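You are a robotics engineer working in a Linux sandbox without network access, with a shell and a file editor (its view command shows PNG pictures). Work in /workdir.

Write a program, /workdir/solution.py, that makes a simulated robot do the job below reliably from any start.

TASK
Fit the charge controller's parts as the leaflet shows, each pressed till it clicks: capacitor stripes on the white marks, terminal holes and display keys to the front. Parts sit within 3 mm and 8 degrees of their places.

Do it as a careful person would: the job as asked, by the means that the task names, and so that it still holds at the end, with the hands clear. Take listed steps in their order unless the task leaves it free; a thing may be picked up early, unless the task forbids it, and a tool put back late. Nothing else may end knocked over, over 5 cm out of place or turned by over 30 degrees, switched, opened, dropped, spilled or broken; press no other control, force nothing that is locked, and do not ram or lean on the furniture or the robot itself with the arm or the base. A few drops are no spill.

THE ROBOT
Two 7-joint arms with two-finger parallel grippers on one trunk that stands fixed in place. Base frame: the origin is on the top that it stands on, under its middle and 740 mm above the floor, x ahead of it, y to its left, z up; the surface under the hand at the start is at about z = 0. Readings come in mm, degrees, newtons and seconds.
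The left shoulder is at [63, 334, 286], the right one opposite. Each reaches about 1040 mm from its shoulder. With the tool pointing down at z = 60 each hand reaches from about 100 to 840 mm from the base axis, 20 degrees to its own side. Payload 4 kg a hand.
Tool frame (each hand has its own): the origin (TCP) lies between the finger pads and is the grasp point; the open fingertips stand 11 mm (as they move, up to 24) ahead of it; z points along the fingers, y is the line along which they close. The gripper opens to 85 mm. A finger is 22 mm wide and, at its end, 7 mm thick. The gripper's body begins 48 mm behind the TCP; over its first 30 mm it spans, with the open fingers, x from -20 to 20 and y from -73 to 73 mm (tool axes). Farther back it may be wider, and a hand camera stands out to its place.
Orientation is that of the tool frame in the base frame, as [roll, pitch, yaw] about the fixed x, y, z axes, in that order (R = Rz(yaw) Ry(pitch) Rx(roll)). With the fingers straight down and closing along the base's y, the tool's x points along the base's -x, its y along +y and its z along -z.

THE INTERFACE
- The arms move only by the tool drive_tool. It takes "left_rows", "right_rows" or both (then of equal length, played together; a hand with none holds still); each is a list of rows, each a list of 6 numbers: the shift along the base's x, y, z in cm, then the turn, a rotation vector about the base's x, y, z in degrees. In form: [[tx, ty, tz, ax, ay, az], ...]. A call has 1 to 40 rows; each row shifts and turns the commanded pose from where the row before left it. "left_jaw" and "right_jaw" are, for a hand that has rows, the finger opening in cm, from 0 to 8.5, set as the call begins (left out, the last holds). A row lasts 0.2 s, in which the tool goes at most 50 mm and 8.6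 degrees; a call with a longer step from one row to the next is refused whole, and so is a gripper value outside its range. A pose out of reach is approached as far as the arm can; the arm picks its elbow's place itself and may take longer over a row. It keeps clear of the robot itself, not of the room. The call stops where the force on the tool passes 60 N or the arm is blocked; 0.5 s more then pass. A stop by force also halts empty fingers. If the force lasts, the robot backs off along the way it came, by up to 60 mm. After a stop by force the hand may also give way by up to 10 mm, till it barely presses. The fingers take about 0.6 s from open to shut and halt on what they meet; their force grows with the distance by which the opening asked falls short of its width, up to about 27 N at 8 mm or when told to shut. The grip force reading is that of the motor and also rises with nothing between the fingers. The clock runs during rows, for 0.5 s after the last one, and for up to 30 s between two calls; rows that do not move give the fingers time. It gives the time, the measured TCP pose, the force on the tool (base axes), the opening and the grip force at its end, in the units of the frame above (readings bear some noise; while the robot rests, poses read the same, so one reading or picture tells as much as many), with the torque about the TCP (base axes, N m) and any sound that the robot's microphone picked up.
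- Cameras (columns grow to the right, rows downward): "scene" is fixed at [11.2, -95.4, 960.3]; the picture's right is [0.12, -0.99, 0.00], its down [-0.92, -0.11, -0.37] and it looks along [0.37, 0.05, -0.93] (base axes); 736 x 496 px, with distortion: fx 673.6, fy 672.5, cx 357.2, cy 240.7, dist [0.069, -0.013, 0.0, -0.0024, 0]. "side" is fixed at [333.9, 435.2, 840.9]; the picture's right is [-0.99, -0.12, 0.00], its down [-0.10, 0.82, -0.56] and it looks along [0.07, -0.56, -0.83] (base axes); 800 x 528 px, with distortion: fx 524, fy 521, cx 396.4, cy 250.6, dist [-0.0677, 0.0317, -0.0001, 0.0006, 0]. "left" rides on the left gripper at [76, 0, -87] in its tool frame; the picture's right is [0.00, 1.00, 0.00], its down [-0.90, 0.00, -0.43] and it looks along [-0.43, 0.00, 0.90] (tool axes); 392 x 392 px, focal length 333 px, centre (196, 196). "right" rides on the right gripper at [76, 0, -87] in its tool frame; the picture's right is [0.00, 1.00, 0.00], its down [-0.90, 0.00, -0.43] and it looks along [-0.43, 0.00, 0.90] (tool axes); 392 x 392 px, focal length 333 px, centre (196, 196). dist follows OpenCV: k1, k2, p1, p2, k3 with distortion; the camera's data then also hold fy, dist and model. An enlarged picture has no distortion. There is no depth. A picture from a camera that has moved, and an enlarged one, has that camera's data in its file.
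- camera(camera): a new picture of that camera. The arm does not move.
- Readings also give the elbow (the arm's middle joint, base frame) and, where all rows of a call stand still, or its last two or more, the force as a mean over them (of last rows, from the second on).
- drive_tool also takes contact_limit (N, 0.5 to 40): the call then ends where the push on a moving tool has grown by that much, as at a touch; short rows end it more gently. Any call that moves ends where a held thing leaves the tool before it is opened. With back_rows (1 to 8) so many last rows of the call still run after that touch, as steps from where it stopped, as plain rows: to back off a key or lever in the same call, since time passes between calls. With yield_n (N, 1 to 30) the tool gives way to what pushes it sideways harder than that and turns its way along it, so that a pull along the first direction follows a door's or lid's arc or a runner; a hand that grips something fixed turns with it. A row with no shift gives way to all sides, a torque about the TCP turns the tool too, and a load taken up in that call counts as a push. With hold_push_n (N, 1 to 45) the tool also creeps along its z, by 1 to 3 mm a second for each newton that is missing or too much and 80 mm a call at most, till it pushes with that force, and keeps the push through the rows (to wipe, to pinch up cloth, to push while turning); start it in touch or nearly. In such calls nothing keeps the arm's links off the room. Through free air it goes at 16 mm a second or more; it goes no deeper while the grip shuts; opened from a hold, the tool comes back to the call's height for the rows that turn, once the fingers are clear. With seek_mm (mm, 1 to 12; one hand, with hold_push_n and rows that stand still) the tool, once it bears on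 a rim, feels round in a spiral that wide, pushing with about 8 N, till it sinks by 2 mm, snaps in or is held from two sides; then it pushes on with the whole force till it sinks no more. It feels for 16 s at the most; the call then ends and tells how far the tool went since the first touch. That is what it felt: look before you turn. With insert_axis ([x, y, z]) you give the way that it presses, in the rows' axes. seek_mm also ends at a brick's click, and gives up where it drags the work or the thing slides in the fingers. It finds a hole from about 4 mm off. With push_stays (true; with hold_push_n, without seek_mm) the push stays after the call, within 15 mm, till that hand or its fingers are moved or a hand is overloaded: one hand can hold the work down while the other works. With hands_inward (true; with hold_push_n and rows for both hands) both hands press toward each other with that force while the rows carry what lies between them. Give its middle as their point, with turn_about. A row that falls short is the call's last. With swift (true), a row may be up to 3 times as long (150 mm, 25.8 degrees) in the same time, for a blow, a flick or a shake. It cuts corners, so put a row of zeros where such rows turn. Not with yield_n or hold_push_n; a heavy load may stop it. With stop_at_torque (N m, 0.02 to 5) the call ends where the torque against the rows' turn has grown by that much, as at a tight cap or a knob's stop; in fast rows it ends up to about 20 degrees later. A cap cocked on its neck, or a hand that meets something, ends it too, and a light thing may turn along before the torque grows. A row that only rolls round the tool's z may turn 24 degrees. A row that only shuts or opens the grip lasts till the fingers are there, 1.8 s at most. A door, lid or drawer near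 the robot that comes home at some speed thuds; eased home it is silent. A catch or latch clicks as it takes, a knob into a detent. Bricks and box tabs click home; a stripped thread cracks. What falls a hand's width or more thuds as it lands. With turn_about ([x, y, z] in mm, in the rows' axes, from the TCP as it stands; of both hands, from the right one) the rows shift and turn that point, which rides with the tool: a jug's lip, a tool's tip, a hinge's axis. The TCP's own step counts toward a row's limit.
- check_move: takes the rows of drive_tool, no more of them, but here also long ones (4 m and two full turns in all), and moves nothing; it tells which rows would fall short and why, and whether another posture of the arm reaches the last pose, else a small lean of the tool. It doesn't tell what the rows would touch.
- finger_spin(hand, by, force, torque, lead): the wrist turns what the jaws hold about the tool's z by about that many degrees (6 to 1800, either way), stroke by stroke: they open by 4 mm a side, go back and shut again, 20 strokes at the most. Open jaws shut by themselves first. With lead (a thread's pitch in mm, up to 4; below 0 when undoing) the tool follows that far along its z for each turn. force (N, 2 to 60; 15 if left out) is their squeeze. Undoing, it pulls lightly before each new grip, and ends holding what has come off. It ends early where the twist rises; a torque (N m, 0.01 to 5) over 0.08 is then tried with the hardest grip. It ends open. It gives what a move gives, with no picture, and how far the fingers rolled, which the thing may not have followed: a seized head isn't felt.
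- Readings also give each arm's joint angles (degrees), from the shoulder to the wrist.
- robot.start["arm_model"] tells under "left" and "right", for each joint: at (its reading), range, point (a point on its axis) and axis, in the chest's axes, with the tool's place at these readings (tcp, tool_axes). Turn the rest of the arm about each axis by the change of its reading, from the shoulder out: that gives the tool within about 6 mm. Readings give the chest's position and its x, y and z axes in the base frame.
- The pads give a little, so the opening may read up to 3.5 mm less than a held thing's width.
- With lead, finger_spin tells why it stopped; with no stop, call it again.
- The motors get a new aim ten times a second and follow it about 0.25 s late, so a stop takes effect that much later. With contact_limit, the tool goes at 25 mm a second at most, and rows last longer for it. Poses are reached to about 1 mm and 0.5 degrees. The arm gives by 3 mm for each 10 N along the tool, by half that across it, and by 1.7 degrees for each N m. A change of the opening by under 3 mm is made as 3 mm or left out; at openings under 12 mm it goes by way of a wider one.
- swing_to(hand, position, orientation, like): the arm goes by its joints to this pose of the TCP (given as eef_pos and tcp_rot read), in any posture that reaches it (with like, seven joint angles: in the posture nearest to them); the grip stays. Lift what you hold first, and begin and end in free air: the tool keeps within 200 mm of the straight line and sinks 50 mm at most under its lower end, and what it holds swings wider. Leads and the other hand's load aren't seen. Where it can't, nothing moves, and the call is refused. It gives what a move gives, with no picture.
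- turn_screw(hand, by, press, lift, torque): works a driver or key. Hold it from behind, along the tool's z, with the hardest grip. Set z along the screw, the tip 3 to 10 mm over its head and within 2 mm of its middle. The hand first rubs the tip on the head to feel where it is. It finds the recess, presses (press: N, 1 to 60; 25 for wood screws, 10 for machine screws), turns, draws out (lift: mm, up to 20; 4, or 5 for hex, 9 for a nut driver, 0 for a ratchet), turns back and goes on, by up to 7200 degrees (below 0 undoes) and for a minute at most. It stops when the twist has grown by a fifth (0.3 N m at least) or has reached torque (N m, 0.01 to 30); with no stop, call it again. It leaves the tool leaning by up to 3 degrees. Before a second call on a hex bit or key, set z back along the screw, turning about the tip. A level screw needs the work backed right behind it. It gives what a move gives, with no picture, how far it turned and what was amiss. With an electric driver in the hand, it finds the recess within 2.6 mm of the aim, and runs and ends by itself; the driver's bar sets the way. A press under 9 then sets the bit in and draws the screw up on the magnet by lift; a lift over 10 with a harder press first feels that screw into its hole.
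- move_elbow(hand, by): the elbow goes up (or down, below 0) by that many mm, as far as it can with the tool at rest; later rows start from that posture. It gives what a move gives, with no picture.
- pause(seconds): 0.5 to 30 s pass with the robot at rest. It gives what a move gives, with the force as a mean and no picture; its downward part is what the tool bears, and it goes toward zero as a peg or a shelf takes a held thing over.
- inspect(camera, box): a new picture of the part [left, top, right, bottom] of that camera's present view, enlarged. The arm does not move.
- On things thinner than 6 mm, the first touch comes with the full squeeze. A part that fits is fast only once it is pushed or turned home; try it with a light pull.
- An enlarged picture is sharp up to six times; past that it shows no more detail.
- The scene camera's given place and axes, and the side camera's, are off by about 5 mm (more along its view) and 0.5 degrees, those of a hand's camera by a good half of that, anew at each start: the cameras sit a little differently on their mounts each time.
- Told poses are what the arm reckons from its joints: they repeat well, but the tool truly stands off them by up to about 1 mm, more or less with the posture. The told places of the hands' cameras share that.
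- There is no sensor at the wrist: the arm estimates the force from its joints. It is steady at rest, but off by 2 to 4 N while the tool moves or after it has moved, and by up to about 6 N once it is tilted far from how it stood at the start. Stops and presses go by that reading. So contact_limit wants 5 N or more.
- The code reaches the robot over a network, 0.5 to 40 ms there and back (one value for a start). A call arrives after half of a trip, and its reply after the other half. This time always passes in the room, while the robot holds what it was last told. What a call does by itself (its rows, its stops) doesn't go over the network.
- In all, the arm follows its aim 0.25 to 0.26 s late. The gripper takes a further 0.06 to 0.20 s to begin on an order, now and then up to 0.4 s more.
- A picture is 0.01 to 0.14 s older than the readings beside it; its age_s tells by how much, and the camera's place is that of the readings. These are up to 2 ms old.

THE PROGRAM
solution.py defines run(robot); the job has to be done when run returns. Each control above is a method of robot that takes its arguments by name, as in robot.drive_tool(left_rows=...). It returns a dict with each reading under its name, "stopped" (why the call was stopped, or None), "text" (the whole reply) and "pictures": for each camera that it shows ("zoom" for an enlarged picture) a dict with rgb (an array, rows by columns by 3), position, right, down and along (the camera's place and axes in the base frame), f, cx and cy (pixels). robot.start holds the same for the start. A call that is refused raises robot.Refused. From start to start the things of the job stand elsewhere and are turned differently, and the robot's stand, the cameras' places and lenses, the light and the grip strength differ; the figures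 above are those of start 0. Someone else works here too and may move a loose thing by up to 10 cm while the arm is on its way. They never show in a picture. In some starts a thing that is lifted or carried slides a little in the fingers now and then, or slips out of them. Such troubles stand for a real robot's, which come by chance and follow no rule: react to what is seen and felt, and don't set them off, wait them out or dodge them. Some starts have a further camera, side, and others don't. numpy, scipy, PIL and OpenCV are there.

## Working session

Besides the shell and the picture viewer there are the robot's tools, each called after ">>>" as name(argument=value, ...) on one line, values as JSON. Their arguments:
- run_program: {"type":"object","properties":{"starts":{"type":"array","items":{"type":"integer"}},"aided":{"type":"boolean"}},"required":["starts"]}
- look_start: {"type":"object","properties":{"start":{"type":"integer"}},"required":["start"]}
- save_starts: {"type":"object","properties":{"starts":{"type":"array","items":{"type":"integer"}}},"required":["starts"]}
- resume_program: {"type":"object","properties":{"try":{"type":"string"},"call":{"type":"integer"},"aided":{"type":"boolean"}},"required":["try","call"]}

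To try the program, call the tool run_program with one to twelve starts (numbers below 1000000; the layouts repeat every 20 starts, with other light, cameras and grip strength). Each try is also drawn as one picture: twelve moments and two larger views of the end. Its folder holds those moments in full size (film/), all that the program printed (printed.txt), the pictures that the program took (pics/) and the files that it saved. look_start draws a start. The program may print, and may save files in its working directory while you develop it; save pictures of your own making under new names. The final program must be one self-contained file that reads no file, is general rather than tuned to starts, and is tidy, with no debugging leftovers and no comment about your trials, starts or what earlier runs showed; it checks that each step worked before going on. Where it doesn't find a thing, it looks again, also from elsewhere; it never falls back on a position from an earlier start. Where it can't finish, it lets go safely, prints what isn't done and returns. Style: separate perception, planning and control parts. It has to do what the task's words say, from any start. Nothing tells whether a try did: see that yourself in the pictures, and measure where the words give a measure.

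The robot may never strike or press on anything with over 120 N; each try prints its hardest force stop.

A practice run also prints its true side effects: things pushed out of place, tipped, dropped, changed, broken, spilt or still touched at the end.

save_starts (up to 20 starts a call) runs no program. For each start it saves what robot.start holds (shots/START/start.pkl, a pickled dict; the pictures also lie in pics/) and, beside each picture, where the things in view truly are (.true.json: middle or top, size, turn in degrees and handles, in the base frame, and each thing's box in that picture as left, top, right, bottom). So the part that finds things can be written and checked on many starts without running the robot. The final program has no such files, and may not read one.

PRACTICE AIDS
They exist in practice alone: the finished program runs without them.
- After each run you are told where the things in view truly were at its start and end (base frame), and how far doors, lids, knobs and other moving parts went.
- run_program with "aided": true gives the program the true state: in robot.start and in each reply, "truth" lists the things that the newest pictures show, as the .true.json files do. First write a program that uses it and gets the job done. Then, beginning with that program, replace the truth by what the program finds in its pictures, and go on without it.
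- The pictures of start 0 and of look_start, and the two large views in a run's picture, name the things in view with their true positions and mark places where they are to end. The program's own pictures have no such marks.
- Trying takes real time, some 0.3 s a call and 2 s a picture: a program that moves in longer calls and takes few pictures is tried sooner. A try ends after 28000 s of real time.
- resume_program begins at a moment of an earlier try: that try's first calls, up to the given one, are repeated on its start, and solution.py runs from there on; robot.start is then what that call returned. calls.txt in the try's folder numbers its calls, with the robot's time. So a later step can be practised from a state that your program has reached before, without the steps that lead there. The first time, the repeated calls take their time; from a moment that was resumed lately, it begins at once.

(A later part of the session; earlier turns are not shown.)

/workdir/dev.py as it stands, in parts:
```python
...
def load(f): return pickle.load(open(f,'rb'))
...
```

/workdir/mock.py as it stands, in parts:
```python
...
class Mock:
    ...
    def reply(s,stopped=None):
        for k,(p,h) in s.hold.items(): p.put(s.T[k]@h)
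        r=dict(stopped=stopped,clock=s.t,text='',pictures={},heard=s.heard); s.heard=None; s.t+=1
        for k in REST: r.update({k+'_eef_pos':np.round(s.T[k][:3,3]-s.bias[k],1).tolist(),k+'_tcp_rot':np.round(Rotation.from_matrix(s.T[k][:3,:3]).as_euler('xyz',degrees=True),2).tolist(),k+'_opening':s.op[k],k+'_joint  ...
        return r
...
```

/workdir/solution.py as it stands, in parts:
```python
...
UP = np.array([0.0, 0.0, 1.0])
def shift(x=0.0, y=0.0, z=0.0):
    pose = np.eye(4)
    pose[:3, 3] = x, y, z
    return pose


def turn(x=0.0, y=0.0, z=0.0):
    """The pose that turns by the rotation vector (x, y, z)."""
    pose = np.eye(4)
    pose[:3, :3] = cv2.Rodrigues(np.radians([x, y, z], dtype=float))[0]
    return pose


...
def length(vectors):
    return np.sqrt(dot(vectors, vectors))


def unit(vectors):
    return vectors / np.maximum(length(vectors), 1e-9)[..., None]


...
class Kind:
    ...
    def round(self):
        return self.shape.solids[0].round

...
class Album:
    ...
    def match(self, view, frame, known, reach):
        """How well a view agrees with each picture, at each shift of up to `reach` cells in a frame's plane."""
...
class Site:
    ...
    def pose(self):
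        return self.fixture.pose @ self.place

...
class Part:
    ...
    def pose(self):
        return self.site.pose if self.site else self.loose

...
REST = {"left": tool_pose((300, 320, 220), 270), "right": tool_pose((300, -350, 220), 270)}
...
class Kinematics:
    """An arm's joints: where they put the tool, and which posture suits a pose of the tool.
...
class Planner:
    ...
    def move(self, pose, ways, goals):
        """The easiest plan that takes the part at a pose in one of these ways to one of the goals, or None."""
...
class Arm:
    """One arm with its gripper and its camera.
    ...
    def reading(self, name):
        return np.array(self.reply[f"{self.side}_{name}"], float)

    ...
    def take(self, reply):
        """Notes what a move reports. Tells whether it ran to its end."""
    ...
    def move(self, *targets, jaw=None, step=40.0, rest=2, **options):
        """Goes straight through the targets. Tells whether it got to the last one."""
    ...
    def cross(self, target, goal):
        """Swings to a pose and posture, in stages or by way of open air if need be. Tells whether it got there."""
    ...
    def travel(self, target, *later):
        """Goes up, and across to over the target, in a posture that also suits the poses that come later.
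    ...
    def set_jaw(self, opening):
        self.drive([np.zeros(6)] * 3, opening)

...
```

```bash
cd /workdir && d=runs/033_start154; sed -n '880,1046p' $d/log.txt | cut -c1-200
```

```text
   #592 1238.8 r [240.9, -224.6, 125.5] [180.0, 19.9, 92.4] F[-0.7, 1.0, -2.1] op 19.2/0.0 E-244.2 SWING to [ 241.3 -224.6  125.9] like [ 51.  17.   0. 133.  18.  47.  27.] got [ 49.  16.  -2. 134.  1
   #593 1240.1 r [240.9, -224.7, 125.4] [-180.0, 19.9, 91.9] F[0.0, 0.7, -1.9] op 26.4/0.0 E-244.2 {'right_jaw': 2.6004384119515316}  
   #594 inspect right aim-cam [-0.14 -0.03  0.19  0.07  0.08 -0.1 ] bias [ 0.61  0.81 -0.9 ]
above [-1.02 -2.35 -0.03  0.    0.   -0.  ] 0.38
   #595 1243.3 r [244.5, -251.2, 75.7] [-180.0, 19.9, 91.9] F[-0.4, 2.3, -2.3] op 26.4/0.1 E-207.0 {'contact_limit': 15}  
   #596 1245.7 r [244.9, -251.3, 40.5] [-180.0, 19.9, 91.9] F[-1.4, 0.7, -0.6] op 26.4/0.0 E-164.8 {'contact_limit': 8}  
   #597 inspect right aim-cam [ 0.2   0.2  -0.12  0.05  0.06 -0.09] bias [ 0.62  0.85 -0.87]
at [-0.48  0.31  0.08 -0.   -0.    0.  ] 0.37
   #598 1247.2 r [244.8, -250.9, 41.8] [180.0, 20.0, 91.9] F[-1.9, 1.3, 2.3] op 14.4/38.7 E-166.0 {'right_jaw': 0.0}  
   #599 1248.1 r [244.6, -251.1, 48.5] [-180.0, 19.9, 91.9] F[-1.4, 0.4, -2.5] op 14.4/39.0 E-175.0   
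   #600 1249.3 r [244.7, -250.8, 126.0] [-180.0, 19.9, 91.9] F[-1.2, 1.2, -3.1] op 14.4/38.9 E-258.9   
   #601 1252.5 r [269.4, -183.5, 140.3] [-177.7, 9.2, 2.7] F[-1.9, -0.2, -1.0] op 14.4/38.9 E-285.9 SWING to [ 269.5 -183.7  140.9] like [ 29.  14.  -0. 128.  -9.  45. -20.] got [ 29.  14.   2. 128.  
   #602 1256.1 r [295.2, -122.7, 126.1] [179.9, 20.1, -90.2] F[0.0, 0.1, -2.1] op 14.4/38.6 E-292.8 SWING to [ 295.  -122.4  125.9] like [ 25.  15.   0. 137. -44.  27. -75.] got [ 23.  15.   0. 137. -
   #603 1257.4 r [295.1, -122.9, 73.2] [179.8, 20.1, -90.1] F[0.7, 1.8, -1.1] op 14.4/38.6 E-300.9   
   #604 camera right aim-cam [-0.34  0.17  0.21 -0.12  0.04 -0.06] bias [ 0.57  0.8  -0.88]
close board [0.03 0.19 0.05 0.01 0.   0.07] 0.88
CUR
   #605 inspect right aim-cam [-0.01  0.   -0.01 -0.   -0.    0.  ] bias [ 0.61  0.7  -0.86]
hand [-0.   -0.    1.52  0.    0.   -0.  ] 0.32
feeler 0 (0, 0)
   #606 1258.8 r [294.5, -122.6, 64.6] [179.9, 20.1, -90.1] F[0.4, 0.7, -1.6] op 14.4/39.0 E-308.9   
   #607 1260.0 r [294.7, -122.5, 62.8] [179.9, 20.1, -90.1] F[-0.1, 0.1, -1.5] op 13.9/38.4 E-310.9 {'contact_limit': 6} stopped in row 3 (right hand): the force on the tool changed by as much as was 
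touch [ 0.17 -0.58  4.88 -0.1   0.14  0.03]
   #608 1261.3 r [295.5, -122.2, 62.5] [-180.0, 20.3, -90.0] F[-0.5, -0.4, 9.6] op 13.9/38.9 E-314.8 {'hold_push_n': 10}  
rim 10 4.59
   #609 1265.5 r [295.5, -122.1, 62.5] [-179.9, 20.3, -90.0] F[-0.2, -1.2, 13.0] op 13.9/38.8 E-314.8 {'hold_push_n': 11}  
rim 11 4.59
   #610 1266.3 r [294.8, -122.0, 68.3] [179.9, 19.9, -90.1] F[-0.3, 0.1, -3.5] op 13.9/38.8 E-301.0   
   #611 1267.7 r [294.8, -123.1, 71.9] [-179.9, 20.0, -99.9] F[-1.0, 1.3, -2.4] op 13.9/39.4 E-338.1   
   #612 camera right aim-cam [-0.27  0.06 -0.17 -0.12  0.02 -0.03] bias [ 0.64  0.62 -0.84]
close board [-0.16 -0.05 -0.17  0.01  0.    0.04] 0.93
CUR
   #613 inspect right aim-cam [ 0.   -0.01  0.    0.    0.    0.01] bias [ 0.65  0.57 -0.91]
hand [-0.   -0.01  0.2   0.   -0.   -0.  ] 0.42
feeler -10 (0, 0)
   #614 1269.1 r [295.2, -122.1, 64.3] [-179.9, 20.0, -99.9] F[-1.8, 0.8, -0.6] op 13.9/38.8 E-377.9   
   #615 1270.2 r [295.1, -122.6, 62.6] [-179.8, 19.9, -99.9] F[-1.4, 1.2, 2.0] op 13.9/39.0 E-378.8 {'contact_limit': 6} stopped in row 3 (right hand): the force on the tool changed by as much as was 
touch [ 0.65  0.63  4.93  0.17 -0.09 -9.91]
   #616 1271.5 r [295.1, -122.5, 62.6] [-179.7, 20.1, -99.8] F[-0.9, 0.5, 11.2] op 13.9/39.3 E-382.1 {'hold_push_n': 10}  
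rim 10 4.95
   #617 1275.6 r [294.9, -122.3, 62.6] [-179.5, 20.1, -99.8] F[0.1, 0.1, 11.1] op 13.9/39.1 E-382.9 {'hold_push_n': 11}  
rim 11 4.95
   #618 1276.5 r [294.6, -122.3, 68.7] [180.0, 20.2, -100.0] F[0.2, 1.2, -2.1] op 13.9/38.7 E-371.0   
   #619 1278.5 r [294.8, -121.5, 69.0] [179.5, 20.0, -80.5] F[0.3, 1.1, -2.3] op 13.9/38.9 E-462.0   
   #620 camera right aim-cam [-0.16  0.21 -0.08 -0.07 -0.03 -0.  ] bias [ 0.65  0.54 -0.95]
close board [ 0.14  0.43 -0.02  0.01  0.   -0.02] 0.90
CUR
   #621 inspect right aim-cam [-0.01  0.01 -0.01 -0.   -0.01 -0.  ] bias [ 0.7   0.52 -0.99]
hand [-0.   -0.01  1.45  0.    0.    0.  ] 0.59
feeler 10 (0, 0)
   #622 1280.0 r [295.4, -121.8, 62.5] [179.6, 20.0, -80.4] F[-0.4, -0.9, 8.3] op 13.9/38.9 E-457.1   
   #623 1281.0 r [295.3, -122.0, 62.5] [179.5, 19.9, -80.5] F[-0.8, 0.1, 0.4] op 13.9/38.9 E-457.0 {'contact_limit': 6} stopped in row 3 (right hand): the force on the tool changed by as much as was a
touch [-0.02 -1.11  6.25 -0.49 -0.11  9.75]
   #624 1282.3 r [295.3, -121.9, 62.5] [179.6, 20.0, -80.5] F[-0.9, -1.5, 9.5] op 13.9/38.6 E-456.1 {'hold_push_n': 10}  
rim 10 6.26
   #625 1286.4 r [295.5, -121.8, 62.5] [179.5, 20.1, -80.4] F[-2.6, -0.7, 9.4] op 13.9/39.1 E-458.0 {'hold_push_n': 11}  
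rim 11 6.27
   #626 1287.3 r [295.9, -122.3, 66.9] [179.5, 19.9, -80.5] F[-0.5, 0.1, -2.9] op 13.9/38.7 E-460.1   
   #627 1288.6 r [295.8, -122.1, 69.9] [179.9, 20.1, -89.9] F[-0.6, -0.2, -3.0] op 13.9/38.7 E-429.0   
   #628 camera right aim-cam [-0.02 -0.15  0.12 -0.11 -0.03 -0.05] bias [ 0.75  0.5  -1.01]
close board [-0.03 -0.21  0.16  0.01  0.   -0.02] 0.91
CUR
   #629 inspect right aim-cam [ 0. -0.  0.  0.  0. -0.] bias [ 0.71  0.49 -0.99]
hand [-0.   -0.   -0.06  0.    0.   -0.  ] 0.48
feeler 0 (0, 0)
   #630 1290.0 r [295.4, -122.1, 62.9] [179.9, 20.0, -89.9] F[0.3, -0.1, -2.1] op 13.9/38.9 E-420.0   
   #631 1291.0 r [295.8, -122.2, 62.4] [179.9, 20.0, -89.9] F[0.1, 0.1, -0.5] op 13.9/38.6 E-419.0 {'contact_limit': 6} stopped in row 2 (right hand): the force on the tool changed by as much as was a
touch [ 0.12  0.36  5.99 -0.12  0.03  0.24]
   #632 1292.3 r [295.7, -122.1, 62.4] [-179.9, 20.1, -89.8] F[0.4, -0.1, 6.1] op 13.9/38.3 E-418.1 {'hold_push_n': 10}  
rim 10 5.99
   #633 1296.4 r [295.5, -121.7, 62.5] [-179.8, 20.1, -89.8] F[0.8, -1.6, 14.6] op 13.9/39.2 E-416.0 {'hold_push_n': 11}  
rim 11 6.09
   #634 1297.3 r [295.0, -122.1, 66.9] [-179.8, 20.1, -89.8] F[0.4, 1.4, -2.6] op 13.9/39.2 E-422.1   
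   #635 1298.4 r [295.1, -121.7, 70.6] [179.9, 19.7, -90.4] F[0.9, 0.7, -3.2] op 13.9/39.1 E-425.0   
   #636 camera right aim-cam [-0.37 -0.26  0.08 -0.1   0.03 -0.01] bias [ 0.68  0.47 -0.97]
close board [ 0.08 -0.14 -0.13  0.01  0.01  0.02] 0.92
CUR
   #637 inspect right aim-cam [-0.   -0.01 -0.    0.   -0.    0.  ] bias [ 0.62  0.38 -0.98]
hand [-0.   -0.    0.01  0.    0.   -0.  ] 0.53
feeler 0 (1.1, 0)
   #638 1299.8 r [295.2, -120.8, 63.2] [179.9, 19.7, -90.4] F[-0.4, 0.0, -1.2] op 13.9/38.9 E-412.9   
   #639 1300.7 r [295.3, -120.8, 62.5] [179.9, 19.7, -90.4] F[-0.5, -0.1, -1.1] op 13.9/38.2 E-413.0 {'contact_limit': 6} stopped in row 2 (right hand): the force on the tool changed by as much as was
touch [-1.08 -0.1   6.2  -0.13 -0.28 -0.28]
   #640 1302.0 r [295.2, -120.7, 62.5] [180.0, 19.8, -90.4] F[-0.3, -1.8, 6.6] op 13.9/39.1 E-411.3 {'hold_push_n': 10}  
rim 10 6.21
   #641 1306.1 r [295.3, -120.6, 62.5] [180.0, 19.9, -90.3] F[-1.6, -2.2, 10.9] op 13.9/38.5 E-411.1 {'hold_push_n': 11}  
rim 11 6.21
   #642 1307.0 r [296.0, -121.2, 66.8] [179.9, 19.7, -90.4] F[-0.6, -0.6, -2.2] op 13.9/39.0 E-418.0   
   #643 1308.1 r [295.1, -122.2, 70.5] [-179.8, 20.2, -89.8] F[-0.8, -0.2, -2.3] op 13.9/38.9 E-424.1   
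   #644 camera right aim-cam [ 0.21  0.26 -0.11 -0.08 -0.02 -0.04] bias [ 0.57  0.31 -0.99]
close board [-0.07  0.27  0.11  0.    0.   -0.01] 0.92
CUR
   #645 inspect right aim-cam [-0. -0. -0.  0.  0. -0.] bias [ 0.63  0.37 -1.  ]
hand [-0.    0.    0.01  0.   -0.    0.  ] 0.53
feeler 0 (-1.1, 0)
   #646 1309.5 r [295.1, -123.3, 63.2] [-179.9, 20.2, -89.8] F[-0.6, 0.2, -2.5] op 13.9/39.0 E-415.0   
   #647 1310.5 r [295.5, -123.2, 62.5] [-179.8, 20.2, -89.8] F[-0.6, 0.1, -2.3] op 13.9/38.6 E-414.0 {'contact_limit': 6} stopped in row 2 (right hand): the force on the tool changed by as much as was
touch [1.07 0.04 6.13 0.15 0.22 0.22]
   #648 1311.8 r [295.5, -123.1, 62.4] [-179.6, 20.2, -89.7] F[-1.1, -1.5, 10.3] op 13.9/39.1 E-411.1 {'hold_push_n': 10}  
rim 10 6.03
   #649 1315.9 r [295.5, -122.9, 62.4] [-179.6, 20.2, -89.7] F[-1.0, -1.6, 10.1] op 13.9/38.7 E-411.1 {'hold_push_n': 11}  
rim 11 6.03
   #650 1316.8 r [295.5, -123.0, 67.0] [-179.8, 20.1, -89.8] F[-0.3, -0.9, -2.4] op 13.9/38.8 E-418.9   
   #651 1317.9 r [295.1, -122.0, 70.8] [-179.8, 20.2, -89.8] F[-0.1, -0.1, -2.4] op 13.9/38.5 E-423.1   
   #652 camera right aim-cam [-0.06  0.15  0.02 -0.07 -0.01 -0.06] bias [ 0.68  0.41 -1.01]
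close board [ 0.06 -0.01  0.05  0.01  0.01  0.01] 0.93
CUR
   #653 inspect right aim-cam [ 0.1   0.01 -0.03 -0.    0.   -0.  ] bias [ 0.72  0.4  -1.01]
hand [-0.    0.   -0.03 -0.   -0.   -0.  ] 0.51
feeler 0 (0, 0.7)
   #654 1319.4 r [294.7, -121.5, 63.1] [-179.8, 20.1, -89.8] F[0.2, 0.2, -1.1] op 13.7/39.1 E-410.9   
   #655 1320.4 r [295.1, -121.6, 62.4] [-179.8, 20.1, -89.8] F[0.1, 0.3, -0.9] op 13.7/38.8 E-410.0 {'contact_limit': 6} stopped in row 3 (right hand): the force on the tool changed by as much as was 
touch [-0.56 -0.29  5.95  0.13  0.11  0.21]
   #656 1321.7 r [295.0, -121.6, 62.3] [-179.7, 20.2, -89.8] F[0.1, -1.3, 6.5] op 13.7/38.4 E-408.1 {'hold_push_n': 10}  
rim 10 5.86
   #657 1325.8 r [295.0, -121.5, 62.3] [-179.9, 20.3, -89.9] F[1.2, -0.4, 9.0] op 13.7/38.7 E-408.8 {'hold_push_n': 11}  
rim 11 5.87
   #658 1326.7 r [294.2, -122.5, 66.7] [179.8, 19.9, -90.0] F[0.7, 0.5, -1.9] op 13.7/38.5 E-418.0   
   #659 1327.8 r [295.6, -122.4, 71.1] [-179.9, 20.2, -90.3] F[-0.4, 0.3, -1.4] op 13.7/39.1 E-422.1   
   #660 camera right aim-cam [ 0.19  0.04  0.   -0.03  0.03  0.02] bias [ 0.75  0.41 -1.01]
close board [-0.09 -0.19 -0.12  0.    0.01  0.02] 0.94
CUR
   #661 inspect right aim-cam [ 0.02 -0.11  0.09  0.   -0.01  0.  ] bias [ 0.76  0.46 -0.99]
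hand [-0.    0.    0.06 -0.   -0.   -0.  ] 0.50
feeler 0 (0, -0.7)
   #662 1329.3 r [295.7, -122.4, 63.5] [-179.9, 20.2, -90.3] F[-0.8, 0.5, -1.1] op 13.7/38.5 E-410.0   
   #663 1330.4 r [295.9, -121.8, 62.4] [-179.9, 20.2, -90.3] F[-1.0, 0.1, -0.2] op 13.7/38.7 E-408.0 {'contact_limit': 6} stopped in row 3 (right hand): the force on the tool changed by as much as was
touch [-0.4   0.67  6.2   0.04  0.2  -0.27]
   #664 1331.7 r [295.8, -121.8, 62.4] [-179.8, 20.2, -90.2] F[-0.7, -1.0, 7.6] op 13.7/39.1 E-406.0 {'hold_push_n': 10}  
rim 10 6.20
   #665 1335.8 r [295.9, -121.8, 62.4] [-179.8, 20.3, -90.2] F[-1.8, -1.1, 11.8] op 13.7/38.6 E-406.0 {'hold_push_n': 11}  
rim 11 6.21
   #666 1336.7 r [295.7, -122.5, 67.3] [-179.9, 20.2, -90.3] F[0.3, 2.1, -2.2] op 13.7/39.4 E-415.0   
   #667 1337.8 r [296.0, -121.8, 69.7] [-179.9, 20.1, -89.8] F[-0.5, 1.6, -2.1] op 13.7/38.3 E-421.1   
   #668 camera right aim-cam [ 0.   -0.09  0.2  -0.03  0.05  0.  ] bias [ 0.74  0.49 -0.95]
close board [-0.11  0.01  0.29  0.01  0.    0.  ] 0.92
CUR
   #669 inspect right aim-cam [-0.12  0.01  0.01 -0.02 -0.02  0.01] bias [ 0.72  0.47 -0.91]
hand [-0.    0.    0.02 -0.   -0.    0.  ] 0.53
feeler 0 (2.2, 0)
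   #670 1339.3 r [296.2, -119.5, 63.1] [-179.9, 20.1, -89.8] F[-1.7, 1.1, -1.2] op 13.7/38.8 E-406.9   
   #671 1340.6 r [295.8, -118.3, 60.3] [-179.9, 20.2, -89.8] F[-1.8, 1.3, -1.1] op 13.7/38.8 E-401.0 {'contact_limit': 6} stopped in row 4 (right hand): the force on the tool changed by as much as was
touch [-3.74  0.5   3.91  0.03  0.2   0.23]
   #672 1341.9 r [295.8, -118.5, 60.2] [-179.8, 20.6, -89.6] F[-2.0, 1.5, 9.7] op 13.7/38.5 E-399.9 {'hold_push_n': 10}  
rim 10 3.84
   #673 1346.0 r [295.6, -118.7, 60.0] [-179.5, 20.3, -89.8] F[-1.5, 3.5, 8.8] op 13.7/39.2 E-393.0 {'hold_push_n': 11}  
rim 11 3.62
   #674 1347.1 r [295.1, -120.9, 67.7] [-179.8, 19.9, -90.0] F[0.5, -0.4, -2.5] op 13.7/39.0 E-410.1   
   #675 1348.2 r [295.5, -122.2, 70.4] [-179.8, 20.0, -90.0] F[0.2, 1.0, -2.1] op 13.7/39.2 E-416.9   
   #676 camera right aim-cam [ 0.09  0.05 -0.13 -0.11 -0.02  0.01] bias [ 0.7   0.43 -0.88]
close board [ 0.05  0.11 -0.24  0.01  0.   -0.02] 0.93
CUR
   #677 inspect right aim-cam [-0.09  0.    0.03  0.    0.    0.  ] bias [ 0.72  0.46 -0.9 ]
hand [-0.    0.01  0.09 -0.    0.    0.  ] 0.54
feeler 0 (-2.2, 0)
   #678 1349.7 r [295.2, -124.3, 62.4] [-179.8, 19.9, -90.0] F[-0.3, 0.9, -0.6] op 13.7/39.0 E-404.9   
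   #679 1350.7 r [295.4, -124.4, 62.4] [-179.8, 19.9, -90.0] F[-1.1, 0.8, 0.0] op 13.7/39.0 E-404.9 {'contact_limit': 6} stopped in row 2 (right hand): the force on the tool changed by as much as was 
touch [ 2.42  0.08  6.29  0.11 -0.11  0.01]
   #680 1352.0 r [295.3, -124.4, 62.4] [-179.6, 20.0, -89.8] F[-1.0, -0.5, 7.5] op 13.7/38.4 E-401.9 {'hold_push_n': 10}  
rim 10 6.30
   #681 1356.1 r [295.2, -124.4, 62.4] [-179.5, 20.0, -89.8] F[-1.0, -1.6, 11.7] op 13.7/38.6 E-401.2 {'hold_push_n': 11}  
rim 11 6.30
   #682 1357.4 r [296.1, -123.8, 122.7] [-180.0, 19.8, -90.0] F[0.0, -0.3, -1.5] op 13.7/38.8 E-473.2   
   #683 1358.4 r [294.9, -122.8, 154.7] [-179.5, 19.6, -89.6] F[0.9, 0.1, -3.3] op 13.7/38.6 E-490.9  stopped in row 3 (right hand): the arm was blocked (upper arm on something outside); the commanded
REFUSED [ -35.3   39.4  -87.1  133.  -133.6  -37.1    8.7] [  5.82   7.39 -43.55 134.47 -56.8    3.88  18.68]
   #684 1359.5 r [288.7, -119.6, 161.7] [-179.4, 19.5, -88.0] F[0.3, 0.0, -3.9] op 13.7/38.5 E-491.0 {'contact_limit': 15} stopped in row 1 (right hand): the arm was blocked (upper arm on something ou
REFUSED [ -35.4   39.3  -89.3  132.6 -134.9  -38.7    9.7] [  5.77   7.34 -44.65 134.27 -57.45   3.08  19.18]
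```

```bash
cd /workdir && cat > exp6.py <<'EOF'

def run(robot):
    np.set_printoptions(precision=0,suppress=True,linewidth=200)
    R,L=Arm(robot,'right'),Arm(robot,'left')
    def show(a,w,ok=''): print(w,ok,a.pose[:3,3],'J',a.reading('joint angles'),'E',a.reading('elbow'),a.reply['stopped'] or '',[k for k in a.reply if 'leant' in k])
    L.travel(REST['left'])
    P=lambda z,yaw: shift(295,-122,z)@turn(z=yaw)@turn(y=20)@turn(x=180)
    R.set_jaw(14)
    R.travel(P(75,-90),P(75,-90)); show(R,'there')
    for z,yaw in((75,-90),(72,-100),(75,-80),(75,-90)):
        ok=R.move(P(z,yaw)); show(R,(z,yaw),ok)
    for by in (20,40,100):
        R.take(robot.move_elbow(hand='right',by=by)); show(R,f'elbow {by}'); print('   ',R.reply['text'][:300].split('\n')[0])
    for z,yaw in((72,-100),(75,-80),(75,-90)):
        ok=R.move(P(z,yaw)); show(R,(z,yaw),ok)
        R.take(robot.move_elbow(hand='right',by=100)); show(R,f'elbow')
    ok=R.move(P(125,-90)); show(R,'up',ok)
    R.take(robot.move_elbow(hand='right',by=100)); show(R,f'elbow')
    print(R.kinematics.ranges)
    R.travel(REST['right'])
EOF
cat src/*.py exp6.py > solution.py; echo "def note(*a): print(*a)" >> solution.py; grep -n BENCH_EDGES src/*.py
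```

```text
src/20_models.py:16:BENCH_EDGES = np.array([735.0, 525.0])
src/33_loose.py:114:    beyond = (places[..., 0] < 50) | (np.abs(places[..., :2]) > BENCH_EDGES).any(axis=2)
src/41_kin.py:43:        return (np.abs(np.r_[[elbow, wrist], hand][:, :2]) + radii[:, None] - BENCH_EDGES).max()
```

>>> run_program(starts=[154], aided=true)

```text
start 154: the program ran to its end; ended at 33 s after 21 calls; force stops 0; side effects: none; picture: runs/034_start154/film.png
truly, at the start (base frame, mm): red fuse middle [244.0, -304.0, 15.0], turned -88.0 degrees; yellow fuse middle [246.0, 169.0, 15.0], turned -54.0 degrees; buzzer middle [243.0, -254.0, 15.0], turned -88.0 degrees; display module middle [301.0, -352.0, 14.0], turned -88.0 degrees; green terminal block middle [275.0, 128.0, 15.0], turned 126.0 degrees; grey terminal block middle [290.0, 201.0, 15.0], turned -54.0 degrees; blue terminal block middle [216.0, 209.0, 15.0], turned -54.0 degrees; menu knob middle [246.0, -354.0, 20.0], turned -88.0 degrees; relay middle [261.0, 241.0, 21.0], turned -54.0 degrees; relay middle [320.0, 160.0, 21.0], turned 126.0 degrees; ring choke middle [297.0, -252.0, 24.0], turned -88.0 degrees; heat sink middle [354.0, -300.0, 25.0], turned -88.0 degrees; heat sink middle [356.0, -350.0, 25.0], turned -88.0 degrees; capacitor middle [305.0, 274.0, 25.0], turned -54.0 degrees; capacitor middle [335.0, 233.0, 25.0], turned 126.0 degrees; capacitor middle [352.0, -250.0, 25.0], turned -88.0 degrees
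truly, at the end (base frame, mm): red fuse middle [244.0, -304.0, 15.0], turned -88.0 degrees; yellow fuse middle [246.0, 169.0, 15.0], turned -54.0 degrees; buzzer middle [243.0, -254.0, 15.0], turned -88.0 degrees; display module middle [301.0, -352.0, 14.0], turned -88.0 degrees; green terminal block middle [275.0, 128.0, 15.0], turned 126.0 degrees; grey terminal block middle [290.0, 201.0, 15.0], turned -54.0 degrees; blue terminal block middle [216.0, 209.0, 15.0], turned -54.0 degrees; menu knob middle [246.0, -354.0, 20.0], turned -88.0 degrees; relay middle [261.0, 241.0, 21.0], turned -54.0 degrees; relay middle [320.0, 160.0, 21.0], turned 126.0 degrees; ring choke middle [297.0, -252.0, 24.0], turned -88.0 degrees; heat sink middle [354.0, -300.0, 25.0], turned -88.0 degrees; heat sink middle [356.0, -350.0, 25.0], turned -88.0 degrees; capacitor middle [305.0, 274.0, 25.0], turned -54.0 degrees; capacitor middle [335.0, 233.0, 25.0], turned 126.0 degrees; capacitor middle [352.0, -250.0, 25.0], turned -88.0 degrees
there  [ 295. -122.  124.] J [ 23.  15.   0. 137. -44.  27. -74.] E [ 160. -293.  693.]  []
(75, -90) True [ 295. -122.   75.] J [ 14.  25. -12. 140. -63.  15. -53.] E [ 231. -293.  669.]  []
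(72, -100) True [ 295. -122.   72.] J [  6.  26. -25. 143. -81.   5. -46.] E [ 244. -317.  664.]  []
(75, -80) True [ 296. -122.   75.] J [ 16.  26.  -8. 137. -51.  21. -54.] E [ 234. -285.  666.]  []
(75, -90) True [ 295. -122.   75.] J [ 13.  25. -13. 140. -63.  15. -54.] E [ 232. -295.  668.]  []
elbow 20  [ 294. -122.   75.] J [ 13.  25. -13. 140. -63.  15. -54.] E [ 232. -295.  668.]  []
    clock: 19.5
elbow 40  [ 294. -122.   75.] J [ 13.  25. -13. 140. -63.  15. -54.] E [ 232. -295.  668.]  []
    clock: 20.3
elbow 100  [ 294. -122.   75.] J [ 13.  25. -13. 140. -63.  15. -54.] E [ 232. -295.  668.]  []
    clock: 21.1
(72, -100) True [ 295. -122.   72.] J [  4.  27. -27. 143. -81.   4. -47.] E [ 248. -322.  662.]  []
elbow  [ 295. -122.   72.] J [ 12.  25. -16. 143. -86.   9. -41.] E [ 234. -297.  667.]  []
(75, -80) True [ 295. -122.   75.] J [ 20.  25.  -3. 137. -56.  22. -50.] E [ 231. -275.  667.]  []
elbow  [ 295. -122.   75.] J [ 20.  25.  -3. 137. -56.  22. -50.] E [ 231. -275.  667.]  []
(75, -90) True [ 295. -122.   75.] J [ 18.  24.  -6. 140. -66.  17. -50.] E [ 225. -281.  670.]  []
elbow  [ 295. -122.   75.] J [ 18.  24.  -6. 140. -66.  17. -50.] E [ 226. -280.  670.]  []
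up True [ 295. -122.  125.] J [ 28.  14.   5. 137. -45.  28. -72.] E [ 155. -286.  693.]  []
elbow  [ 295. -122.  125.] J [ 28.  14.   5. 137. -45.  28. -72.] E [ 155. -286.  693.]  []
[[-175.  175.]
 [-126.  126.]
 [-175.  175.]
 [   2.  145.]
 [-175.  175.]
 [-117.  117.]
 [-175.  175.]]
```

```bash
cd /workdir && cp keep_028.py solution.py && cat > el.py <<'EOF'
import re,glob,numpy as np,collections
from scipy.spatial.transform import Rotation
rows=[]
for f in sorted(glob.glob('runs/0[23]*/log.txt')):
    for l in open(f):
        m=re.match(r'\s+#(\d+) [\d.]+ ([lr]) (\[.*?\]) (\[.*?\]) F.*? E(-?[\d.]+) (.*)',l)
        if m:
            p=np.array(eval(m[3])); R=Rotation.from_euler('xyz',eval(m[4]),degrees=True).as_matrix(); s=1 if m[2]=='l' else -1
            rows.append((f.split('/')[1],int(m[1]),m[2],p,R,float(m[5])*s,'SWING' in m[6]))
print(len(rows),len({r[0] for r in rows}))
import pickle
st=pickle.load(open('shots/0/start.pkl','rb'))
exec(''.join(open(f).read() for f in sorted(glob.glob('src/*.py'))))
K={s[0]:Kinematics(st['arm_model'][s],np.array(st['chest position'])) for s in('left','right')}
print(K['r'].hand,K['r'].upper,K['r'].fore,K['r'].shoulder)
out=collections.defaultdict(list)
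for run,n,h,p,R,e,sw in rows:
    if e>380:
        k=K[h]; wrist=p-R[:,2]*k.hand; reach=length(wrist-k.shoulder); way=unit(wrist-k.shoulder)
        along=(reach**2+k.upper**2-k.fore**2)/(2*reach); hinge=unit(np.cross(UP,way))
        top=k.shoulder+way*along+np.cross(way,hinge)*np.sqrt(max(k.upper**2-along**2,0))
        out[h].append((run,n,e,abs(top[1]),sw,p))
for h in out:
    a=np.array([(e,t,sw) for _,_,e,t,sw,_ in out[h]])
    for lim in(380,400,420,440,460):
        for d in (20,50):
            sel=(a[:,0]>lim)&(a[:,0]-a[:,1]>d)
            print(h,lim,d,sel.sum(),'swings',int(a[sel,2].sum()),'runs',len({o[0] for o,s in zip(out[h],sel) if s}))
    seen=set()
    for o in out[h]:
        if o[2]>420 and o[2]-o[3]>30 and o[0] not in seen: seen.add(o[0]); print('   ',o[:2],o[2],round(o[3]),o[4],o[5])
EOF
python el.py | head -90
```

```text
56062 100
309.5001201288509 420.78720227723477 314.42361489647845 [  60.08576785 -335.42539176  285.6       ]
r 380 20 563 swings 306 runs 61
r 380 50 526 swings 303 runs 56
r 400 20 454 swings 248 runs 57
r 400 50 424 swings 246 runs 50
r 420 20 290 swings 141 runs 49
r 420 50 263 swings 140 runs 42
r 440 20 144 swings 52 runs 13
r 440 50 142 swings 52 runs 12
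r 460 20 118 swings 46 runs 6
r 460 50 117 swings 46 runs 6
    ('020_start71', 645) 421.0 334 True [ 375.6 -202.3  127.2]
    ('021_start2', 14) 440.9 312 True [ 187.2 -255.9  244.2]
    ('021_start3', 9) 424.9 331 True [ 177.8 -325.7  204.3]
    ('021_start5', 41) 445.1 360 True [ 207.  -366.6  153. ]
    ('022_start78', 126) 426.9 289 True [281.4 -83.2 133.5]
    ('022_start82', 588) 434.9 345 True [ 412.4 -261.9  125.1]
    ('022_start85', 514) 431.1 344 True [ 380.7 -261.8  125.4]
    ('022_start87', 237) 484.1 337 True [ 344.9 -156.4  134.1]
    ('023_start93', 277) 426.8 339 True [ 207.1 -251.7  125.9]
    ('023_start95', 191) 472.1 415 False [ 411.  -314.3   27.8]
    ('023_start96', 89) 422.0 274 True [ 249.1 -242.5  125.5]
    ('023_start98', 147) 420.9 335 True [ 197.1 -241.2  126. ]
    ('023_start99', 311) 428.9 338 True [ 207.1 -248.2  125.1]
    ('024_start100', 486) 426.2 287 True [ 286.9 -259.8  125.9]
    ('024_start101', 417) 423.9 336 True [ 206.4 -244.8  125.8]
    ('024_start102', 364) 424.0 335 True [ 339.7 -205.   125.9]
    ('024_start103', 430) 429.0 342 True [ 403.7 -258.2  126.1]
    ('024_start108', 484) 437.9 295 True [ 286.9 -272.4  125.4]
    ('024_start109', 203) 440.0 311 False [306.2  93.7 340.1]
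    ('024_start110', 96) 429.1 338 True [ 207.4 -248.5  125.6]
    ('024_start82', 260) 426.1 337 True [ 207.4 -246.3  125.2]
    ('024_start94', 505) 445.0 363 True [ 290.9 -249.2  125.5]
    ('025_start100', 115) 429.0 338 True [ 205.1 -250.3  125.8]
    ('025_start106', 1335) 423.2 335 True [ 434.8 -241.4  124.9]
    ('025_start116', 632) 431.2 288 True [ 281.4 -261.1  125.9]
    ('025_start120', 924) 425.9 340 True [ 450.4 -252.   124.7]
    ('029_start106', 633) 428.0 339 True [ 369.8 -212.2  125.4]
    ('029_start121', 432) 436.1 358 False [ 269.  -253.    54.1]
    ('029_start127', 143) 453.1 320 True [ 343.4 -228.2  125.9]
    ('029_start129', 92) 426.9 339 True [ 211.3 -252.5  126.3]
    ('031_start132', 245) 427.0 339 True [ 334.5 -188.8  129. ]
    ('031_start136', 147) 429.1 288 True [ 288.  -262.8  125.3]
    ('031_start138', 247) 427.8 288 True [ 287.7 -261.3  125.8]
    ('031_start150', 144) 428.9 289 True [ 288.3 -263.4  125.9]
    ('032_start121', 642) 421.2 334 True [ 385.6 -330.9  125.1]
    ('032_start127', 659) 427.2 285 True [ 287.7 -258.6  125.7]
    ('032_start146', 675) 430.9 342 True [ 415.8 -256.2  125.9]
    ('033_start153', 560) 422.0 338 True [ 380.  -209.4  125.8]
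    ('033_start154', 619) 462.0 261 False [ 294.8 -121.5   69. ]
    ('033_start156', 183) 430.1 288 True [ 289.5 -261.1  126.4]
    ('033_start160', 1048) 420.1 333 True [ 362.4 -200.   124.8]
    ('033_start164', 125) 421.9 336 True [ 315.6 -242.8  124.9]
l 380 20 343 swings 130 runs 51
l 380 50 343 swings 130 runs 51
l 400 20 151 swings 84 runs 43
l 400 50 151 swings 84 runs 43
l 420 20 46 swings 32 runs 19
l 420 50 46 swings 32 runs 19
l 440 20 13 swings 7 runs 8
l 440 50 13 swings 7 runs 8
l 460 20 8 swings 4 runs 5
l 460 50 8 swings 4 runs 5
    ('020_start77', 154) 426.0 340 True [359.5 214.5 125.8]
    ('021_start2', 120) 460.1 390 True [164.1 238.5 240. ]
    ('021_start3', 103) 454.1 369 True [239.5 226.6 220. ]
    ('021_start4', 107) 466.2 384 True [259.5 330.8 136.7]
    ('021_start5', 162) 458.0 296 True [163.1 217.3 126.2]
    ('022_start78', 202) 421.9 219 True [221.   11.1 125.1]
    ('023_start107', 401) 438.1 294 True [287.1 270.2 125.6]
    ('023_start93', 854) 447.1 289 False [447.  179.2  49.3]
    ('024_start102', 225) 422.2 335 True [383.3 243.6 125.2]
    ('024_start82', 431) 436.0 294 True [289.8 270.  124.8]
    ('025_start106', 746) 422.1 333 True [374.2 200.5 125.3]
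    ('029_start124', 181) 425.0 286 True [271.2 146.1 125.1]
    ('031_start133', 179) 424.2 343 True [399.1 259.6 125.8]
    ('032_start121', 1277) 580.9 334 False [550.  147.8 342.1]
    ('032_start127', 313) 421.1 334 True [397.5 239.6 125.8]
    ('032_start144', 815) 572.2 333 False [546.9 146.1 340.8]
    ('032_start145', 942) 422.0 280 True [259.3 138.7 125.4]
    ('033_start151', 220) 442.7 299 False [ 192.5 -107.4  339.8]
    ('033_start160', 961) 426.1 339 True [416.1 251.7 124.9]
```

```bash
cd /workdir && grep -n -B8 -A4 "#1277 " runs/032_start121/log.txt | cut -c1-260; echo; grep -n -B6 -A4 "#815 " runs/032_start144/log.txt | cut -c1-260; echo; grep -n -B4 -A6 "#237 " runs/022_start87/log.txt | cut -c1-260;  echo; grep -n -B4 -A8 "#191 " runs/023_start95/log.txt | cut -c1-260; grep -l "blocked" runs/0[23]*/log.txt | xargs grep -c blocked
```

```text
1683-loose [560.86  79.71   7.22] 81.59 172.36 0.23 0.99 0.02 0.23 0.10
1684-sighting [622.9   75.5    6.64]
1685-   #1271 4011.6 l [546.1, 136.3, 341.9] [-179.9, 10.2, 90.2] F[-0.4, -0.1, -0.6] op 85.1/0.0 E281.1   {'head pan, tilt': [-12.1, 64.6]}
1686-   #1272 4014.8 l [557.0, 141.1, 351.6] [154.8, -32.0, 35.0] F[-1.7, -3.7, -1.9] op 85.1/0.1 E312.0 SWING to [556.7 141.6 351.7] like [ 30.   7.   0. 104.  26.  34. -75.] got [ 26.   7.  -3. 104.  27.  34. -74.] E[108.2, 312.0, 704.1]  {'head pan, tilt': 
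1687-   #1273 4017.7 l [593.3, 145.7, 342.0] [174.1, -54.6, -14.0] F[-1.6, -2.5, -2.3] op 85.1/0.1 E335.0 SWING to [593.6 146.1 341.8] like [  5.   9. -13. 118.  33.  -2. -33.] got [  0.   9. -19. 117.  33.  -0. -34.] E[121.0, 335.0, 701.9]  {'head pan, tilt':
1688-   #1274 4020.4 l [568.0, 146.8, 360.1] [-124.3, -58.3, -92.5] F[-2.0, -2.6, -4.1] op 85.1/0.0 E355.1 SWING to [567.7 147.  360.2] like [-16.  11. -23. 133.  38. -39.   8.] got [-15.  11. -23. 132.  38. -38.   7.] E[131.9, 355.1, 700.0]  {'head pan, tilt'
1689-   #1275 4022.5 l [549.9, 146.9, 126.6] [179.9, -54.9, -44.7] F[-0.4, -0.1, -3.0] op 85.1/0.0 E413.1 SWING to [549.7 147.5 126.8] like [-16.  41. -23. 133.  38. -39.   8.] got [-16.  41. -23. 132.  40. -38.   7.] E[323.9, 413.1, 603.0]  {'head pan, tilt':
1690-   #1276 inspect left aim-cam [-0.79  0.53 -0.23  0.05  0.05 -0.06] bias [ 0.32  0.82 -1.83]
1691:   #1277 4025.0 l [550.0, 147.8, 342.1] [-179.9, -54.9, -44.9] F[0.1, -1.5, -3.4] op 85.1/0.0 E580.9   {'head pan, tilt': [-12.1, 64.6]}
1692-   #1278 4027.7 l [595.8, 178.2, 342.0] [157.8, -21.1, 10.0] F[0.6, -0.4, -2.4] op 85.1/0.0 E469.1 SWING to [595.7 178.4 341.7] like [-33.  38. -65. 101.  42.  35. -52.] got [-37.  32. -73.  88.  30.  53. -43.] E[229.0, 469.1, 645.2]  {'head pan, tilt': [
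1693-   #1279 4030.3 l [611.5, 151.0, 342.0] [158.5, 1.1, 48.2] F[-0.3, -0.2, -1.9] op 85.1/0.0 E359.0 SWING to [612.  151.1 341.7] like [-11.  29. -36.  79.  10.  56. -72.] got [ -7.  27. -32.  73.   5.  64. -69.] E[245.0, 359.0, 663.0]  {'head pan, tilt': [-
1694-   #1280 4032.6 l [640.0, 108.4, 341.5] [160.2, 14.9, 85.7] F[0.7, -1.1, -0.9] op 85.1/0.1 E282.1 SWING to [640.1 108.8 341.6] like [  16.   27.   -0.   71.  -11.   60. -101.] got [  16.   27.    0.   70.  -11.   61. -101.] E[243.1, 282.1, 662.1]  {'head 
1695-   #1281 4034.0 l [637.1, 113.2, 204.4] [172.4, 11.7, 88.7] F[-1.9, -0.8, 1.9] op 85.7/0.3 E259.9 SWING to [622.4 120.6 126.7] like [  16.   47.   -0.   71.  -11.   60. -101.] got [  16.   39.    1.   71.  -12.   60. -100.] E[315.0, 259.9, 613.2] stopped 

1078-   #809 2564.5 l [372.0, 84.1, 340.5] [179.9, 10.1, 44.8] F[2.1, -0.6, 0.6] op 85.2/0.0 E282.0   
1079-   #810 2567.5 l [468.7, 115.1, 349.5] [168.1, -34.9, 7.3] F[3.7, 0.8, 0.6] op 85.2/0.0 E339.0 SWING to [468.9 115.2 349.2] like [ 38.  -1.   0. 111.  24.  38. -57.] got [ 37.  -1.  -0. 111.  23.  38. -55.] E[57.1, 339.0, 707.2]  
1080-   #811 2571.2 l [517.4, 130.9, 354.2] [-172.6, -52.8, -33.0] F[2.8, 2.2, -1.0] op 85.2/0.0 E345.0 SWING to [517.3 130.9 353.9] like [ 25.  -2.   0. 124.  13.   4.  -8.] got [ 37.  -2.  13. 124.   2.   5.   5.] E[49.1, 345.0, 706.0]  
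1081-   #812 2574.1 l [564.9, 146.0, 357.7] [-124.1, -58.5, -93.0] F[4.2, 4.1, 0.9] op 85.2/0.1 E355.9 SWING to [564.7 145.3 357.5] like [-15.  11. -23. 133.  37. -39.   9.] got [-15.  11. -23. 133.  38. -39.   8.] E[133.8, 355.9, 699.0]  
1082-   #813 2576.2 l [546.6, 146.2, 124.8] [-179.9, -54.9, -45.0] F[4.0, 1.6, -0.3] op 85.2/0.1 E413.9 SWING to [546.4 145.9 125.4] like [-15.  41. -23. 133.  37. -39.   9.] got [-16.  42. -23. 133.  39. -39.   8.] E[324.9, 413.9, 601.8]  
1083-   #814 inspect left aim-cam [-0.22 -0.4   0.12  0.09  0.1   0.08] bias [-1.01 -0.64 -0.44]
1084:   #815 2578.7 l [546.9, 146.1, 340.8] [-179.9, -54.9, -45.0] F[1.9, 3.3, 0.2] op 85.2/0.0 E572.2   
1085-   #816 2581.3 l [596.0, 178.0, 340.9] [156.9, -22.0, 10.4] F[2.6, 0.9, 0.2] op 85.2/0.0 E467.1 SWING to [596.1 178.2 340.4] like [-34.  37. -64. 102.  39.  33. -50.] got [-38.  31. -72.  89.  28.  50. -42.] E[221.9, 467.1, 650.2]  
1086-   #817 2583.8 l [612.6, 151.2, 340.7] [157.4, 0.7, 48.6] F[2.1, 1.1, 0.9] op 85.2/0.0 E363.1 SWING to [612.3 151.3 340.4] like [-11.  28. -36.  81.   9.  55. -71.] got [ -8.  27. -33.  75.   6.  62. -70.] E[242.0, 363.1, 664.0]  
1087-   #818 2586.1 l [635.1, 105.7, 338.7] [160.2, 15.1, 85.8] F[3.4, 0.4, -0.1] op 85.2/0.0 E282.0 SWING to [634.9 105.1 338.8] like [  17.   26.    0.   72.  -11.   59. -101.] got [  17.   26.    0.   72.  -12.   60. -101.] E[239.1, 282.0, 664.0]  
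1088-   #819 2587.7 l [617.7, 117.1, 125.2] [179.9, 9.9, 90.0] F[2.8, -0.5, 0.7] op 85.2/0.0 E248.1 SWING to [616.9 117.2 125.4] like [  17.   46.    0.   72.  -11.   59. -101.] got [  17.   46.    2.   72.  -12.   60. -100.] E[351.1, 248.1, 579.0]  

328-loose [324.69 -88.94  37.09] 91.13 11.09 0.69 1.08 0.56 0.80 0.04
329-plan None right 40.00 38.84 20.00 22.72 [182.65  95.37   6.5 ]
330-   #235 495.6 r [302.0, -82.2, 340.0] [179.9, 10.1, 179.9] F[-0.3, 0.7, -1.5] op 85.0/0.0 E-331.9   
331-   #236 500.1 r [387.9, -190.2, 228.5] [154.9, -6.9, 111.6] F[0.6, 0.8, -0.6] op 85.0/0.0 E-327.2 SWING to [ 388.  -189.7  228.6] like [-38.  -1. -51. 130. -23.  29. 115.] got [-32.  -2. -45. 130. -24.  28. 115.] E[41.9, -327.2, 705.9]  
332:   #237 502.6 r [344.9, -156.4, 134.1] [176.2, -36.1, 103.9] F[1.0, -0.2, 0.2] op 85.0/0.1 E-484.1 SWING to [ 335.9 -149.4  125.1] like [-38.  39. -51. 130. -23.  29. 115.] got [-38.  35. -50. 129. -21.  29. 115.] E[243.0, -484.1, 632.0] stopped (right han
333-TROUBLE the arm was stopped on its way
334-plan None right 40.00 38.84 20.00 22.72 [182.65  95.37   6.5 ]
335-   #238 527.9 r [343.9, -155.7, 134.0] [176.3, -36.2, 103.8] F[0.5, -1.1, 0.3] op 85.0/0.1 E-484.1 SWING to [ 335.9 -149.4  125.1] like [-38.  39. -51. 130. -23.  29. 115.] got [-38.  35. -50. 129. -21.  29. 114.] E[243.0, -484.1, 632.0] stopped (right han
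336-TROUBLE the arm was stopped on its way
337-plan None right 40.00 38.84 20.00 22.72 [182.65  95.37   6.5 ]
338-   #239 552.9 r [343.5, -155.7, 133.7] [176.3, -36.3, 103.9] F[0.5, -0.1, -1.2] op 85.0/0.1 E-475.9 SWING to [ 335.9 -149.4  125.1] like [-38.  39. -51. 130. -23.  29. 115.] got [-37.  34. -48. 129. -24.  30. 118.] E[243.1, -475.9, 635.8] stopped (right ha

247-   #188 528.5 r [396.0, -341.5, 126.3] [-179.9, 25.1, -119.3] F[-1.6, 0.5, 0.5] op 25.6/0.0 E-392.9 {'right_jaw': 2.596255177764763}  
248-   #189 inspect right aim-cam [-0.54 -0.01 -0.34 -0.04 -0.02 -0.03] bias [-0.57 -0.65 -0.8 ]
249-above [-0.09  0.34 -0.22  0.15 -0.45 -0.01] 0.97
250-   #190 532.4 r [411.2, -313.9, 62.7] [180.0, 25.1, -118.9] F[-1.0, -0.1, 0.0] op 25.6/0.1 E-427.0 {'contact_limit': 15}  
251:   #191 534.7 r [411.0, -314.3, 27.8] [180.0, 25.1, -118.9] F[-1.6, 0.2, 0.3] op 25.6/0.1 E-472.1 {'contact_limit': 8}  
252-   #192 inspect right aim-cam [ 0.16  0.13 -0.05 -0.03 -0.01  0.04] bias [-0.61 -0.72 -0.94]
253-at [ 0.36 -0.84  0.68 -0.02  0.05  0.  ] 0.93
254-   #193 536.1 r [411.1, -314.3, 27.8] [180.0, 25.1, -118.9] F[-1.5, 0.3, 0.3] op 13.4/22.2 E-472.1 {'right_jaw': 0.0}  
255-   #194 537.1 r [411.3, -314.4, 35.1] [180.0, 25.1, -118.9] F[-0.6, 0.6, -0.5] op 13.4/23.2 E-461.0   
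256-   #195 538.4 r [411.1, -314.4, 125.9] [-179.9, 25.1, -118.8] F[-1.3, -1.1, 0.4] op 13.4/22.8 E-383.0   
257-   #196 544.8 r [306.6, -184.3, 140.8] [-144.2, 4.8, 33.7] F[-0.4, 0.4, 1.8] op 13.4/23.1 E-337.0 SWING to [ 306.5 -184.8  140.9] like [  2.  28.   0. 120. -32.  60.  54.] got [ -0.  28.  -2. 120. -31.  60.  53.] E[257.8, -337.0, 657.0]  
258-   #197 550.3 r [204.5, -60.6, 125.9] [-179.8, -49.7, -179.1] F[0.7, -0.6, 2.2] op 13.4/23.1 E-223.1 SWING to [204.6 -60.6 125.9] like [ 23.  46. -21. 101. -16.  74. 148.] got [ 22.  47. -22. 101. -15.  74. 148.] E[346.1, -223.1, 574.9]  
259-   #198 554.6 r [204.9, -60.8, 40.0] [-179.8, -49.7, -179.2] F[0.1, 0.7, 1.9] op 13.4/23.6 E-199.0 {'contact_limit': 15}  
runs/022_start87/log.txt:43
runs/023_start94/log.txt:2
runs/029_start121/log.txt:10
runs/033_start154/log.txt:31
```

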